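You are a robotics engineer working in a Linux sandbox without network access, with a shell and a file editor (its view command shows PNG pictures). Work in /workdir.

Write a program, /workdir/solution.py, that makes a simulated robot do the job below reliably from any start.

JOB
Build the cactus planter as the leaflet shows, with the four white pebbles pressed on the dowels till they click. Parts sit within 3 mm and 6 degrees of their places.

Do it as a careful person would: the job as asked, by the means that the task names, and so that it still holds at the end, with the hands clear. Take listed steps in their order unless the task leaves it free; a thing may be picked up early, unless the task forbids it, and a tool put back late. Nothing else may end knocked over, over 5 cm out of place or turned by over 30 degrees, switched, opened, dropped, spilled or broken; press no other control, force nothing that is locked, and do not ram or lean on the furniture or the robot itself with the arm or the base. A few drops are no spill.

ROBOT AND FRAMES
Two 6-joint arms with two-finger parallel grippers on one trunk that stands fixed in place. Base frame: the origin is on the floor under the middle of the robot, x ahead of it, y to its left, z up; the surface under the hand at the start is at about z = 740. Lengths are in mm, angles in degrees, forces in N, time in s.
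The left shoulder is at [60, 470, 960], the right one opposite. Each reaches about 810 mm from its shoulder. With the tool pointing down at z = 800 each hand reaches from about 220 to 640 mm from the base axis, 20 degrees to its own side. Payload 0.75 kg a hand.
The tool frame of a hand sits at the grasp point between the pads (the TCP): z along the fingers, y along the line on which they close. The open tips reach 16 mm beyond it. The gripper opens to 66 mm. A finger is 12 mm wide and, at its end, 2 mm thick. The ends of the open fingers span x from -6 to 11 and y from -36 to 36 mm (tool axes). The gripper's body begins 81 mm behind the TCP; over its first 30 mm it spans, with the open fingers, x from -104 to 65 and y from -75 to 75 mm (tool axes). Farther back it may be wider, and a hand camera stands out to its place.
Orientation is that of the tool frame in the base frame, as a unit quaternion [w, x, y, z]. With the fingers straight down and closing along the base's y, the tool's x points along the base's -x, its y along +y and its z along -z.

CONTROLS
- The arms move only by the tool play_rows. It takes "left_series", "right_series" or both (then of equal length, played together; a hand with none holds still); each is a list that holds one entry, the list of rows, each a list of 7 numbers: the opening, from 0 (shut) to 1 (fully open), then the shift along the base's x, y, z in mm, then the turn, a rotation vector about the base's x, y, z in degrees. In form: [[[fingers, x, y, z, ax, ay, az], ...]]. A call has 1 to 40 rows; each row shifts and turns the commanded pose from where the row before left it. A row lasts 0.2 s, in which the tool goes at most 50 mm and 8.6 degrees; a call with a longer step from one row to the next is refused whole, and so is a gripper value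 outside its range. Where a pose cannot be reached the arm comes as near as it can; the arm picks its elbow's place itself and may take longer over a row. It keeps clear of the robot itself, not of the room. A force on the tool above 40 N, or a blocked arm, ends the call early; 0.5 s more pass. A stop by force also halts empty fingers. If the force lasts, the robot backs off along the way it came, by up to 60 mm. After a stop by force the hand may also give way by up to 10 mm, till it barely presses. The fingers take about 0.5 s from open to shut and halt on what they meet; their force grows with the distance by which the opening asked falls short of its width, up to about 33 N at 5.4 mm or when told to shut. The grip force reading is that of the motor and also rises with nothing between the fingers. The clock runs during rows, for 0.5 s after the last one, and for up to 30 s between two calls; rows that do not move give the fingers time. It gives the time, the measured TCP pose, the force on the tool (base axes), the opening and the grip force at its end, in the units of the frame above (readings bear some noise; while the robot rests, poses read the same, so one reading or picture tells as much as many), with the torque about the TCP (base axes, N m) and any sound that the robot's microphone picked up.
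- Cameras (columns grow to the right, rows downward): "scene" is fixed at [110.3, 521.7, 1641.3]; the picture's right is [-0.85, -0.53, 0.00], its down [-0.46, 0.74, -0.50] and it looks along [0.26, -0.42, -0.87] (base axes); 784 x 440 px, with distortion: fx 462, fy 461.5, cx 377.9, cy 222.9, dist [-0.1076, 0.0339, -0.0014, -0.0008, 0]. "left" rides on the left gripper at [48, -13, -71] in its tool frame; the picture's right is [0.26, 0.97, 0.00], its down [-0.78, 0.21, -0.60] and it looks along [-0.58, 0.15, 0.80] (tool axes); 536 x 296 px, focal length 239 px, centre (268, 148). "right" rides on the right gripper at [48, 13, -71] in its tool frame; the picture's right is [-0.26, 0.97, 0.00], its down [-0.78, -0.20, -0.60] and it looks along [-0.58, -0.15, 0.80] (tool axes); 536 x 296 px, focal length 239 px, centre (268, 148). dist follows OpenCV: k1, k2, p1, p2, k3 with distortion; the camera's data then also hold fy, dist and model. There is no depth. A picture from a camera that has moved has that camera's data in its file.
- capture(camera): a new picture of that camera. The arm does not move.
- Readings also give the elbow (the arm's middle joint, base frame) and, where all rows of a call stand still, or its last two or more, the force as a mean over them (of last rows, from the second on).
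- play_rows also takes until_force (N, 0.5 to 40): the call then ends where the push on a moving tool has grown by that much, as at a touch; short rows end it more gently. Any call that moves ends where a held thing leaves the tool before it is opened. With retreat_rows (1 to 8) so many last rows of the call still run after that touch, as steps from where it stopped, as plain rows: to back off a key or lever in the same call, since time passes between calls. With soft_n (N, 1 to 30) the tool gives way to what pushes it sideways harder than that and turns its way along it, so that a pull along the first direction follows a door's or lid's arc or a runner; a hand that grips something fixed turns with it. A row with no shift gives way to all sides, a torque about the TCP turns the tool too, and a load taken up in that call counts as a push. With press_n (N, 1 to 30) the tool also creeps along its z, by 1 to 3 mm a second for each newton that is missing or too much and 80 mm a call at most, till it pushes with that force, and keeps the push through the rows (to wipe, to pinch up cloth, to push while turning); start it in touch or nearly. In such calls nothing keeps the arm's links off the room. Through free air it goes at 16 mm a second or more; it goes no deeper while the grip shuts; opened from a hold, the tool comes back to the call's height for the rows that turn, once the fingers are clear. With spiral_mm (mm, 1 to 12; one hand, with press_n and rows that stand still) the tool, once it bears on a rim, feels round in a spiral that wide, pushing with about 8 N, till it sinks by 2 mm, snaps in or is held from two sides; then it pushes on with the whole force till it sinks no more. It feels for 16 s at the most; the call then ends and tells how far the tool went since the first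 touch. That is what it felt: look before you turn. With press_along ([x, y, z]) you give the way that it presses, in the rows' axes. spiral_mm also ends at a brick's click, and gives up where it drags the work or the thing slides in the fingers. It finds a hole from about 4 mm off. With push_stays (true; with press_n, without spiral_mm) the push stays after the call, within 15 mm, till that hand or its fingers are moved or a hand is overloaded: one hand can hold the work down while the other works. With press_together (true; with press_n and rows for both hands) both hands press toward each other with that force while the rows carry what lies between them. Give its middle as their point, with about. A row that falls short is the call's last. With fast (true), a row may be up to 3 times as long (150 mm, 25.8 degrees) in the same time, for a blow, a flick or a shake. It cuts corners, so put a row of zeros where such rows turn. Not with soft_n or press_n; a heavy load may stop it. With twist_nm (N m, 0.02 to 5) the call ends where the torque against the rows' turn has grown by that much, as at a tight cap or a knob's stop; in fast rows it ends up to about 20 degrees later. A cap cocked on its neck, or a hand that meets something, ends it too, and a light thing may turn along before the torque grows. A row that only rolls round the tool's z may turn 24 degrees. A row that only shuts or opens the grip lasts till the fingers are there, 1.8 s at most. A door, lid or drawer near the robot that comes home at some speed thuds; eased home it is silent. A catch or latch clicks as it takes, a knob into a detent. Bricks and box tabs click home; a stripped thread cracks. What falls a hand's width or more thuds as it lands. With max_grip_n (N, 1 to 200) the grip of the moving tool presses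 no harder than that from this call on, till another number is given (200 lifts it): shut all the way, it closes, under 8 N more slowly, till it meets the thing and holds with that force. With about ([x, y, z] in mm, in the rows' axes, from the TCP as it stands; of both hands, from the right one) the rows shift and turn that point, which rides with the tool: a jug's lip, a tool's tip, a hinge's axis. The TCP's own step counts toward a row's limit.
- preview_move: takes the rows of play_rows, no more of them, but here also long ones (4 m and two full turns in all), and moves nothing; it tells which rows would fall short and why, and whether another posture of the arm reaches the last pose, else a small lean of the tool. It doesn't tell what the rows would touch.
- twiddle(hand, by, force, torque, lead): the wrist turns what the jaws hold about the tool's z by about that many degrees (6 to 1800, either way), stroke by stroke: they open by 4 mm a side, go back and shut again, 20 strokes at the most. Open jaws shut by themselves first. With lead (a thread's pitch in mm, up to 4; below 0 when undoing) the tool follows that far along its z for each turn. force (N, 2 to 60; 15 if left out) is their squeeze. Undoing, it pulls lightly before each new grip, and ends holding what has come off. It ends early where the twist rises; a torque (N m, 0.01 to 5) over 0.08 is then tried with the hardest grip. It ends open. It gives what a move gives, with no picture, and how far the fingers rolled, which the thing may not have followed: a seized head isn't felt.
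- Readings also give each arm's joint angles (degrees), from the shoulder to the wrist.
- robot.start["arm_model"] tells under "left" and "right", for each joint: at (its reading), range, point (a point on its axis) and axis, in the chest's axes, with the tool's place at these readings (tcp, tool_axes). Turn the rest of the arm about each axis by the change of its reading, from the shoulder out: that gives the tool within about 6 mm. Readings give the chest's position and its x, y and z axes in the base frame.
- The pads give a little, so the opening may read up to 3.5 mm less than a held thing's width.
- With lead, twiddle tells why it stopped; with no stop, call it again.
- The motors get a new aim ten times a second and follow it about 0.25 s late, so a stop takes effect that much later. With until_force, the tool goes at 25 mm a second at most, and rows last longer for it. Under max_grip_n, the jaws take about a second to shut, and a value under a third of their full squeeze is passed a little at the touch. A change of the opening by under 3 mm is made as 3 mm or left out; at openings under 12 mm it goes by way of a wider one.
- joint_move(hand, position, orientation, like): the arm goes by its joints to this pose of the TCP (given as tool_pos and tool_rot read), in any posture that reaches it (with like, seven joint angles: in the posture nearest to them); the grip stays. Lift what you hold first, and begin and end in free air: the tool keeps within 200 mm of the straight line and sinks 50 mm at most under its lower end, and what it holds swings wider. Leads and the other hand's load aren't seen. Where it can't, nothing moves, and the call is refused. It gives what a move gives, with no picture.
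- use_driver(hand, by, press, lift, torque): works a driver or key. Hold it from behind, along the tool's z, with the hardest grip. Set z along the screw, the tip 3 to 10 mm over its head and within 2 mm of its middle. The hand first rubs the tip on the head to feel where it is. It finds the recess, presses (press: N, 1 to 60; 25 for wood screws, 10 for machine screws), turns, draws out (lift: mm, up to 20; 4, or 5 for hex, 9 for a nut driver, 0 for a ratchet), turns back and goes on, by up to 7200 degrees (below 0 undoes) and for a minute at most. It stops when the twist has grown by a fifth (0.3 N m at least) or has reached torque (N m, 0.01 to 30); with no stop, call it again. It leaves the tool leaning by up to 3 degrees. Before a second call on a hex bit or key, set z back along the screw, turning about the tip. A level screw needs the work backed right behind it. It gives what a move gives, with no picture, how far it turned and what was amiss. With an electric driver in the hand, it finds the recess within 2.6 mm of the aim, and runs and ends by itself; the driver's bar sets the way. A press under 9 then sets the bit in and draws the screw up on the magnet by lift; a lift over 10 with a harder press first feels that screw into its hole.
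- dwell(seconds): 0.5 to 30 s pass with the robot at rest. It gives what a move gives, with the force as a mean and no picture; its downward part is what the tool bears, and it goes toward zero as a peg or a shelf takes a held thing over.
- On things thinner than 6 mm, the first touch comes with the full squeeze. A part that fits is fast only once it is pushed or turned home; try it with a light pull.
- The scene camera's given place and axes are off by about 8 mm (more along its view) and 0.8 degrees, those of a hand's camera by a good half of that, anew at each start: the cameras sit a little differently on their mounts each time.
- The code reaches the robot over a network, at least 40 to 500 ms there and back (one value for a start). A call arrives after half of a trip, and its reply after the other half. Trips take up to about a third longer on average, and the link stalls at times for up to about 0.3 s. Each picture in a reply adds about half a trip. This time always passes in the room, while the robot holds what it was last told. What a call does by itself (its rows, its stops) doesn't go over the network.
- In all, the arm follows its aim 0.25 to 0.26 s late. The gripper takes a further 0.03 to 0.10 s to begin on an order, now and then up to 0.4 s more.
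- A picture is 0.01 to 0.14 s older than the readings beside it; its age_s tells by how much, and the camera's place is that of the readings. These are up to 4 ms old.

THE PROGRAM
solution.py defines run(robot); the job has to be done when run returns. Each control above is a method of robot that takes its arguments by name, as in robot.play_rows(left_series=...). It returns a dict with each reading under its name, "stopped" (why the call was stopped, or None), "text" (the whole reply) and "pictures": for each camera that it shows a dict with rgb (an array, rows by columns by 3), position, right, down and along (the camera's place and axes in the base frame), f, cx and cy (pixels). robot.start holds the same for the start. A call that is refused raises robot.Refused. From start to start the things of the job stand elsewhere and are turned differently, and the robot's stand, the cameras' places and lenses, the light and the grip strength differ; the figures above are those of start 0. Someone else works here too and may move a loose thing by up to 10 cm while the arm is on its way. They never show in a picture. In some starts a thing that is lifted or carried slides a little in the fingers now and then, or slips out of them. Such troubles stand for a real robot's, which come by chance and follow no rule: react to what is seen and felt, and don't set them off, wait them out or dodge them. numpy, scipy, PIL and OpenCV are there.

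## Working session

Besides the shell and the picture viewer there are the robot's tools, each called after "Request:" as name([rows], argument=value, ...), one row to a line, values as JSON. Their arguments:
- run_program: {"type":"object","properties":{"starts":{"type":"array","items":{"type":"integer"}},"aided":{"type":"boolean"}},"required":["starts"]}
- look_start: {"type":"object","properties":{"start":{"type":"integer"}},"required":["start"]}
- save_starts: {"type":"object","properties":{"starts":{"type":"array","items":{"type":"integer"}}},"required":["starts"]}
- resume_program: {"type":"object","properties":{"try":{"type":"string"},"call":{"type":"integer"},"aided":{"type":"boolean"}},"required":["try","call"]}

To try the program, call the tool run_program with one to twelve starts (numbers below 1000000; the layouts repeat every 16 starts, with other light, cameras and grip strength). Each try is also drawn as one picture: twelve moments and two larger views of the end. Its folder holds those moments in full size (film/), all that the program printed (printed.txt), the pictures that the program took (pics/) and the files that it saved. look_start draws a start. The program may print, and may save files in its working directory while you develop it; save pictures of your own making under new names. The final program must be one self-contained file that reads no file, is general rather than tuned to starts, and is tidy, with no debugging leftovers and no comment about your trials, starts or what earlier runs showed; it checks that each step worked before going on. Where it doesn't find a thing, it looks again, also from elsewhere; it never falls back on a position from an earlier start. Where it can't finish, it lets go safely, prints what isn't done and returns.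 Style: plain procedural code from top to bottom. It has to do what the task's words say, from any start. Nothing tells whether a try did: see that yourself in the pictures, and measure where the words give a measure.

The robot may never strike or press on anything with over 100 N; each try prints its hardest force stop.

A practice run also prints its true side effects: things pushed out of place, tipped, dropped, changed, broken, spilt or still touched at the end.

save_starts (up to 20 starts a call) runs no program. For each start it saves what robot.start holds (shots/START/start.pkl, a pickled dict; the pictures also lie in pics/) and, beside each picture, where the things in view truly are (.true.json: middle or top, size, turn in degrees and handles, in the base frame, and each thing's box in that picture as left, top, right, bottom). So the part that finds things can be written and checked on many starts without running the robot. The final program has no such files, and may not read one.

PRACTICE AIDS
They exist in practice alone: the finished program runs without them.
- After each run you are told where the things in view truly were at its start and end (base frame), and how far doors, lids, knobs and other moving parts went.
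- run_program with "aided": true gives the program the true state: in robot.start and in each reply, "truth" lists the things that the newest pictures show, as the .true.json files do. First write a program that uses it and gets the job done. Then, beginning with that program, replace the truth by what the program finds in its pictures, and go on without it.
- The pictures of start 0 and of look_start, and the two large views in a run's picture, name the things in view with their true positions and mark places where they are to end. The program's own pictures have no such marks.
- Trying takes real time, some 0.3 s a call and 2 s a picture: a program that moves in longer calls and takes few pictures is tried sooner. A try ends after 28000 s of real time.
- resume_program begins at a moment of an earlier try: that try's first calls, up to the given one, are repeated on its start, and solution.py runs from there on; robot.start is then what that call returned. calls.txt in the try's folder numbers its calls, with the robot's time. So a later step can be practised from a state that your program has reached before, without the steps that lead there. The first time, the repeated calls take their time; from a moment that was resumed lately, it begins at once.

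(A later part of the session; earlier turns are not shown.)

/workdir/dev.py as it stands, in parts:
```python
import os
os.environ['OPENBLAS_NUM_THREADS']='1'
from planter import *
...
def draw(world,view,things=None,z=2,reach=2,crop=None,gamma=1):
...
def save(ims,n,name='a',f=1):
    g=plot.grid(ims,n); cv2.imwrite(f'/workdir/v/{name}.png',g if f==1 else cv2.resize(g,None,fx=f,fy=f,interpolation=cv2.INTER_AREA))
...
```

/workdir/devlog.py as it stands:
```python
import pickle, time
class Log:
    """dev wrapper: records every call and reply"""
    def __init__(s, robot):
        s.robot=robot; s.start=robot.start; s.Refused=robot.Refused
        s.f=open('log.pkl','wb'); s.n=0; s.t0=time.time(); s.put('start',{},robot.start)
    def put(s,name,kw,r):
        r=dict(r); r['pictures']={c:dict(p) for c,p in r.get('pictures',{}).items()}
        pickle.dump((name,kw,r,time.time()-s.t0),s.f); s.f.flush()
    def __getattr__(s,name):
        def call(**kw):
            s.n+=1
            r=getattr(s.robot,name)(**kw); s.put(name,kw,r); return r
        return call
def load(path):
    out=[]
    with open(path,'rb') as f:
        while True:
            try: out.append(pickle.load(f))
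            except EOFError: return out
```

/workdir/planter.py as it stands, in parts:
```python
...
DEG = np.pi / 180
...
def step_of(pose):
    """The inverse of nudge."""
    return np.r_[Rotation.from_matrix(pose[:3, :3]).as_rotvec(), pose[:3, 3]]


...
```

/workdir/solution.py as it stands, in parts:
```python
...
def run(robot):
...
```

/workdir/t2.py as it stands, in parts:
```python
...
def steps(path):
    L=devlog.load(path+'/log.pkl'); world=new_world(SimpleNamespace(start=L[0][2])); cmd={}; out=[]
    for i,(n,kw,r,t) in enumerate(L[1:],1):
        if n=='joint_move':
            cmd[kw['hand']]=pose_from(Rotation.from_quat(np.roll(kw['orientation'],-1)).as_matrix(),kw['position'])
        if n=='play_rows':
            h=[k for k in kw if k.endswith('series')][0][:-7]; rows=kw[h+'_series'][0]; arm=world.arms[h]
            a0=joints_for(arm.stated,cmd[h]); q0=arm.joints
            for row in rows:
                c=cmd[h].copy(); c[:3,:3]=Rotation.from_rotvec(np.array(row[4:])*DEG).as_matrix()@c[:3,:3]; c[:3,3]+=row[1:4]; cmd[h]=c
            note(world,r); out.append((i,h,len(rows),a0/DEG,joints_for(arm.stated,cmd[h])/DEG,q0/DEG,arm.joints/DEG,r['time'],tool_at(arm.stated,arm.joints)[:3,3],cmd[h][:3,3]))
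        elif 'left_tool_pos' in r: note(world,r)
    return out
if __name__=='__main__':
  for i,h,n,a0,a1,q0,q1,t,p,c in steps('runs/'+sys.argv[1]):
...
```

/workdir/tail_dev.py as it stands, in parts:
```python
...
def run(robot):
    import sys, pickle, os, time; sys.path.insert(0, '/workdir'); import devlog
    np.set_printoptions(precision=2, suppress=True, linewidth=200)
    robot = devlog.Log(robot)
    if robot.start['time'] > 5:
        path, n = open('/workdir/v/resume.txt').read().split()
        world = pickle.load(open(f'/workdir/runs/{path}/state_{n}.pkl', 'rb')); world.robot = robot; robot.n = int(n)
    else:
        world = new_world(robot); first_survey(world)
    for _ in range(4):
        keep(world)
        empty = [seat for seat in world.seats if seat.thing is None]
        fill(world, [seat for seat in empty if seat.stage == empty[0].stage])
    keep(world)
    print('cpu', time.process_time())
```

View /workdir/v/a.png

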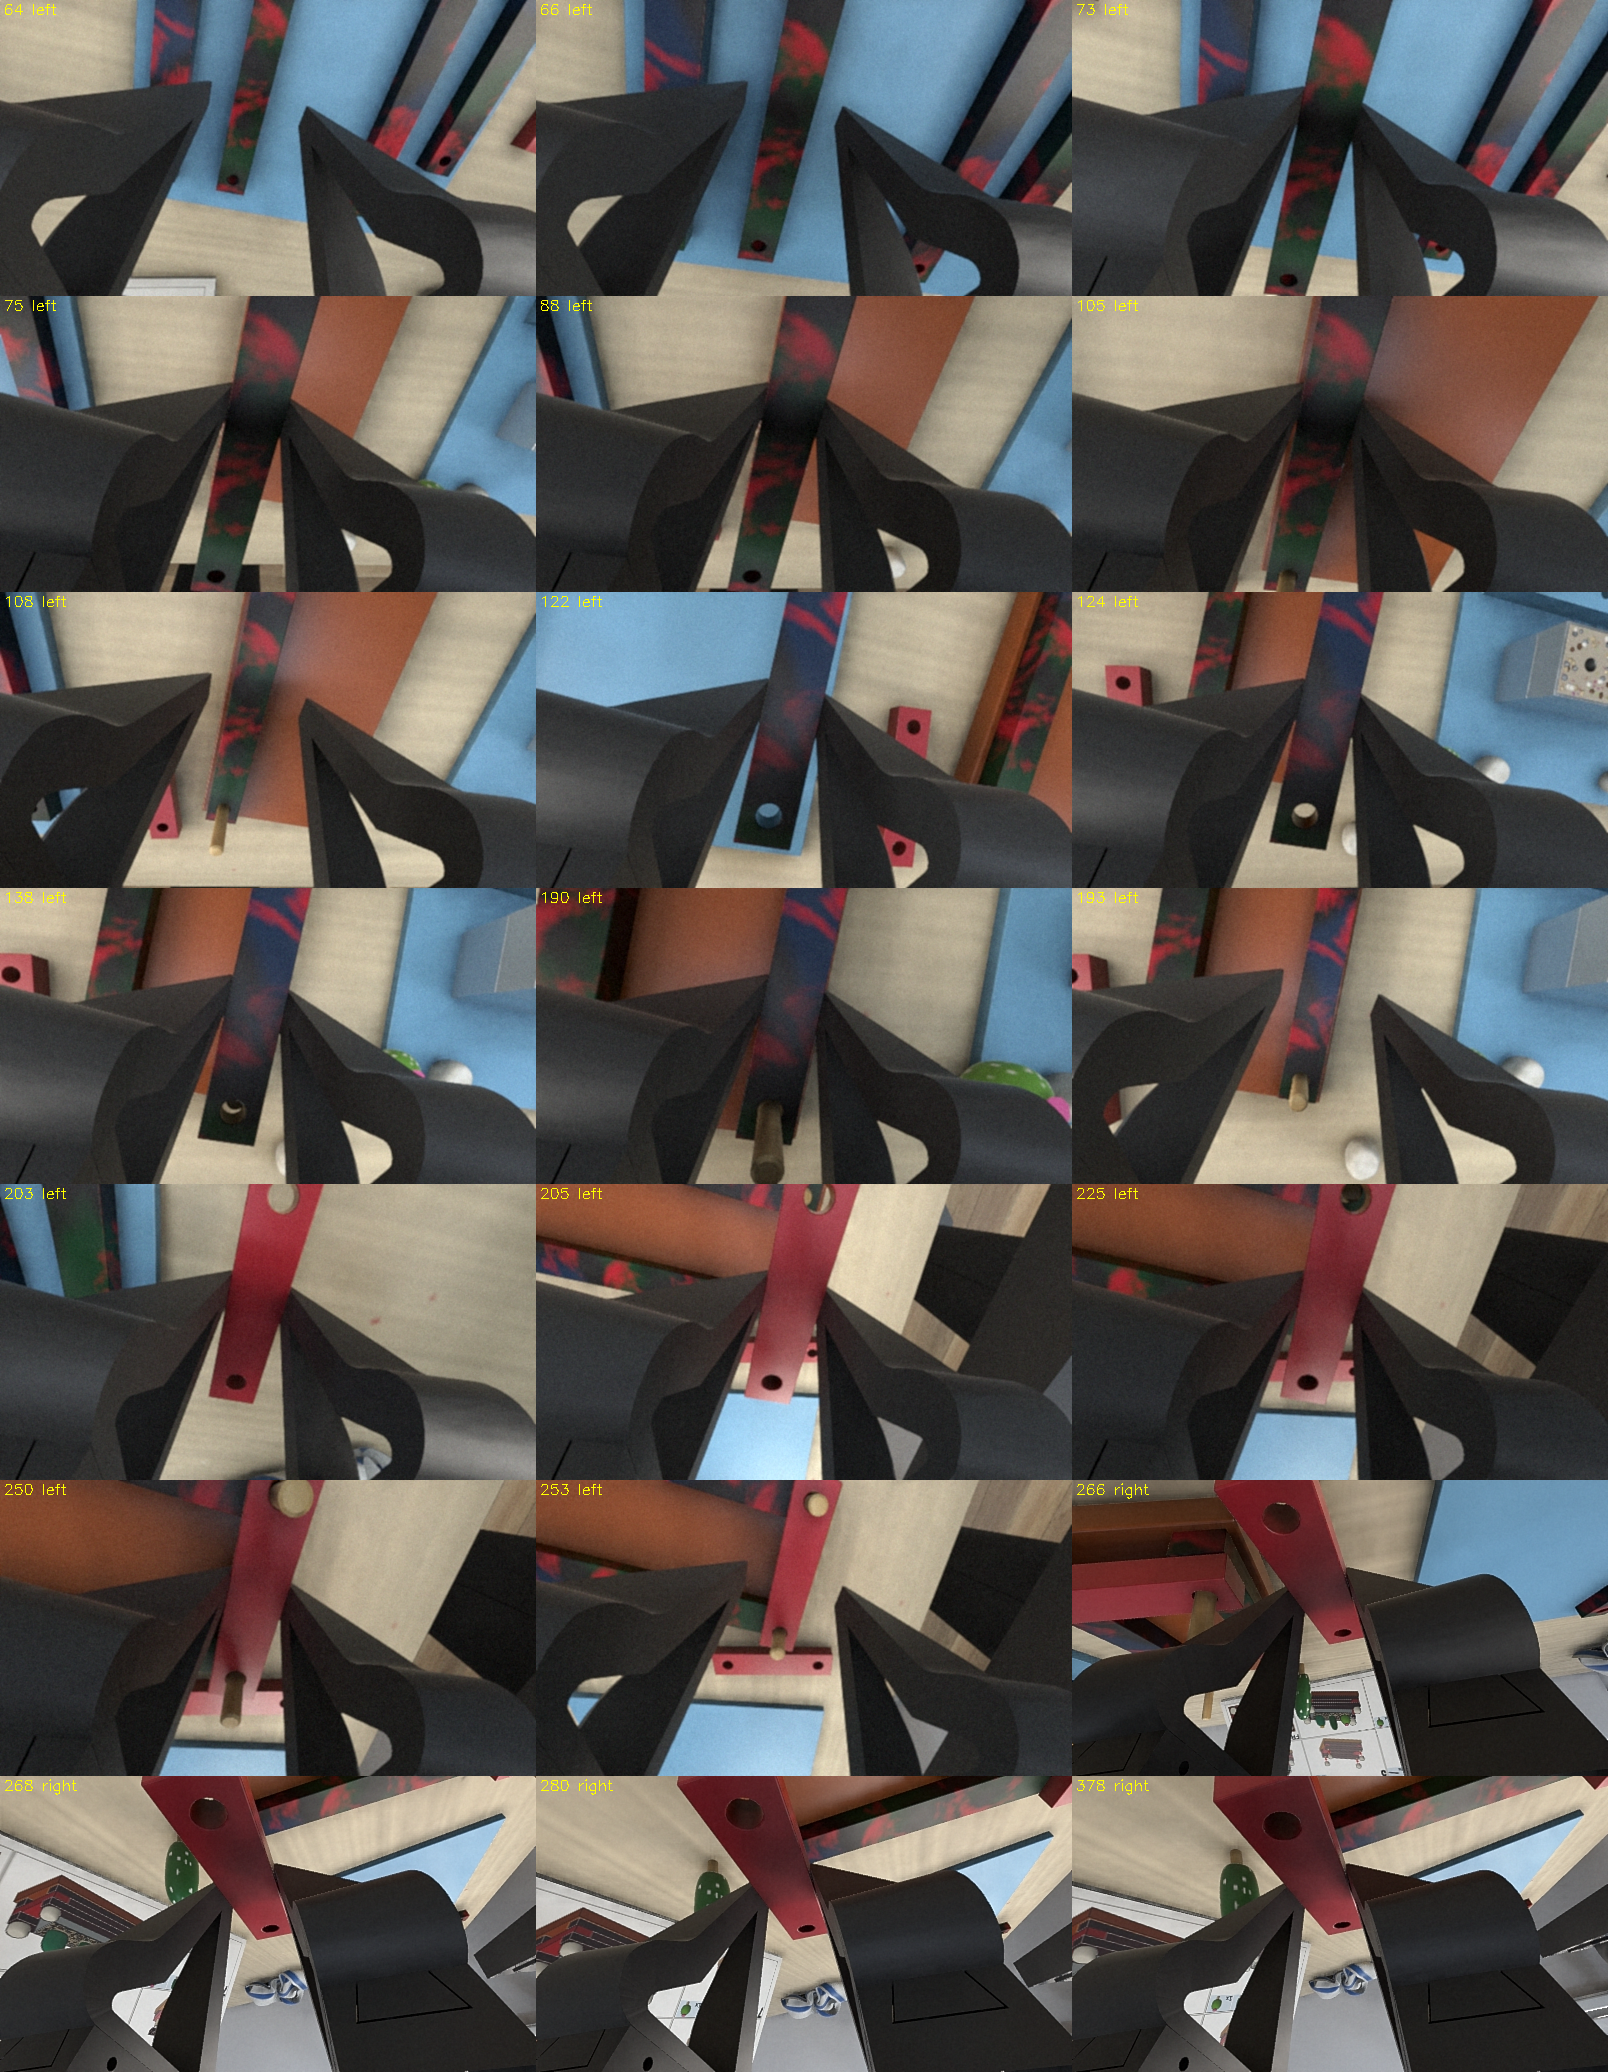

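```bash
cd /workdir && ls runs/012_start46
cat > replay.py <<'E'
"""python replay.py RUN: re-runs a logged try offline with its own solution.py and stores the state at every refit in RUN/fits.pkl"""
import os,sys,pickle,copy,importlib.util,tempfile
os.environ['OPENBLAS_NUM_THREADS']='1'
import devlog
class Fake:
    class Refused(Exception): pass
    def __init__(s,L): s.L=L; s.start=L[0][2]; s.n=0
    def __getattr__(s,name):
        def call(**kw):
            s.n+=1
            if s.n>=len(s.L): raise EOFError
            assert s.L[s.n][0]==name,(s.n,name,s.L[s.n][0]); return s.L[s.n][2]
        return call
def replay(run):
    path='/workdir/runs/'+run; L=devlog.load(path+'/log.pkl'); fake=Fake(L)
    spec=importlib.util.spec_from_file_location('old',path+'/solution.py'); m=importlib.util.module_from_spec(spec); spec.loader.exec_module(m)
    out=[]; real=m.refit
    def refit(world,views,*a,**k):
        robot,world.robot=world.robot,None
        out.append((robot.n,pickle.dumps((world,views,a,k)))); world.robot=robot
        return real(world,views,*a,**k)
    m.refit=refit; devlog.Log=lambda r:r; os.chdir(tempfile.mkdtemp())
    if os.path.exists(path+'/resume.txt'): os.environ['RESUME']=path+'/resume.txt'
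    try: m.run(fake)
    except Exception as e: print('ended by',repr(e))
    pickle.dump(dict(out),open(path+'/fits.pkl','wb')); print([n for n,_ in out])
if __name__=='__main__': replay(sys.argv[1])
E
python replay.py 012_start46
```

```text
calls.txt
dev.txt
film
film.png
log.pkl
pics
printed.txt
solution.py
state_108.pkl
state_193.pkl
state_253.pkl
state_381.pkl
state_62.pkl
cpu 17.279401538
[64, 66, 73, 75, 77, 88, 98, 105, 108, 110, 112, 122, 124, 126, 138, 147, 149, 162, 180, 190, 193, 195, 197, 203, 205, 207, 225, 239, 250, 253, 256, 258, 266, 268, 270, 280, 295, 297, 312, 322, 324, 339, 343, 345, 371, 376, 378, 381]
```

```bash
cd /workdir && cat >> dev.py <<'E'
def fits(run):
    D=pickle.load(open(f'/workdir/runs/{run}/fits.pkl','rb')); return lambda n: pickle.loads(D[n])
def show(step): return step/([DEG]*3+[1]*3)
E
cat > t3.py <<'E'
from dev import *
F=fits('012_start46'); ims=[]
for n in (280,297,312,324,193,190):
    world,views,a,k=F(n); sh=refit(world,views,*a,**k); t=a[0][0][0]
    print(n,sh,show(step_of(t.pose)), t.pose[:3,3])
    im=draw(world,views[0],z=3,gamma=.6)[:800,300:1200]; ims.append(im)
save(ims,2)
E
python t3.py
```

```text
280 [np.float64(0.8531112015086246), np.float64(0.0)] [  -1.44 -152.81   -3.58    6.79   -1.     11.37] [ 6.79 -1.   11.37]
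297 [np.float64(0.8245709604011191), np.float64(0.0)] [  -1.36 -152.98   -3.18    6.73   -1.02   11.49] [ 6.73 -1.02 11.49]
312 [np.float64(0.8922443796500558), np.float64(0.0)] [  -0.29 -150.7    -2.8     8.13    0.27    7.25] [8.13 0.27 7.25]
324 [np.float64(0.9237839630811793), np.float64(0.0)] [  -0.43 -149.96   -4.28    8.63    0.56    5.75] [8.63 0.56 5.75]
193 [np.float64(0.7548105171205581), np.float64(0.9582075320468569)] [   5.64    0.15 -179.83   -3.5    38.91   20.24] [-3.5  38.91 20.24]
190 [np.float64(0.8178710774179209), np.float64(0.8437416991048055)] [173.2   -0.49  48.2   35.85  -0.32  32.54] [35.85 -0.32 32.54]
```

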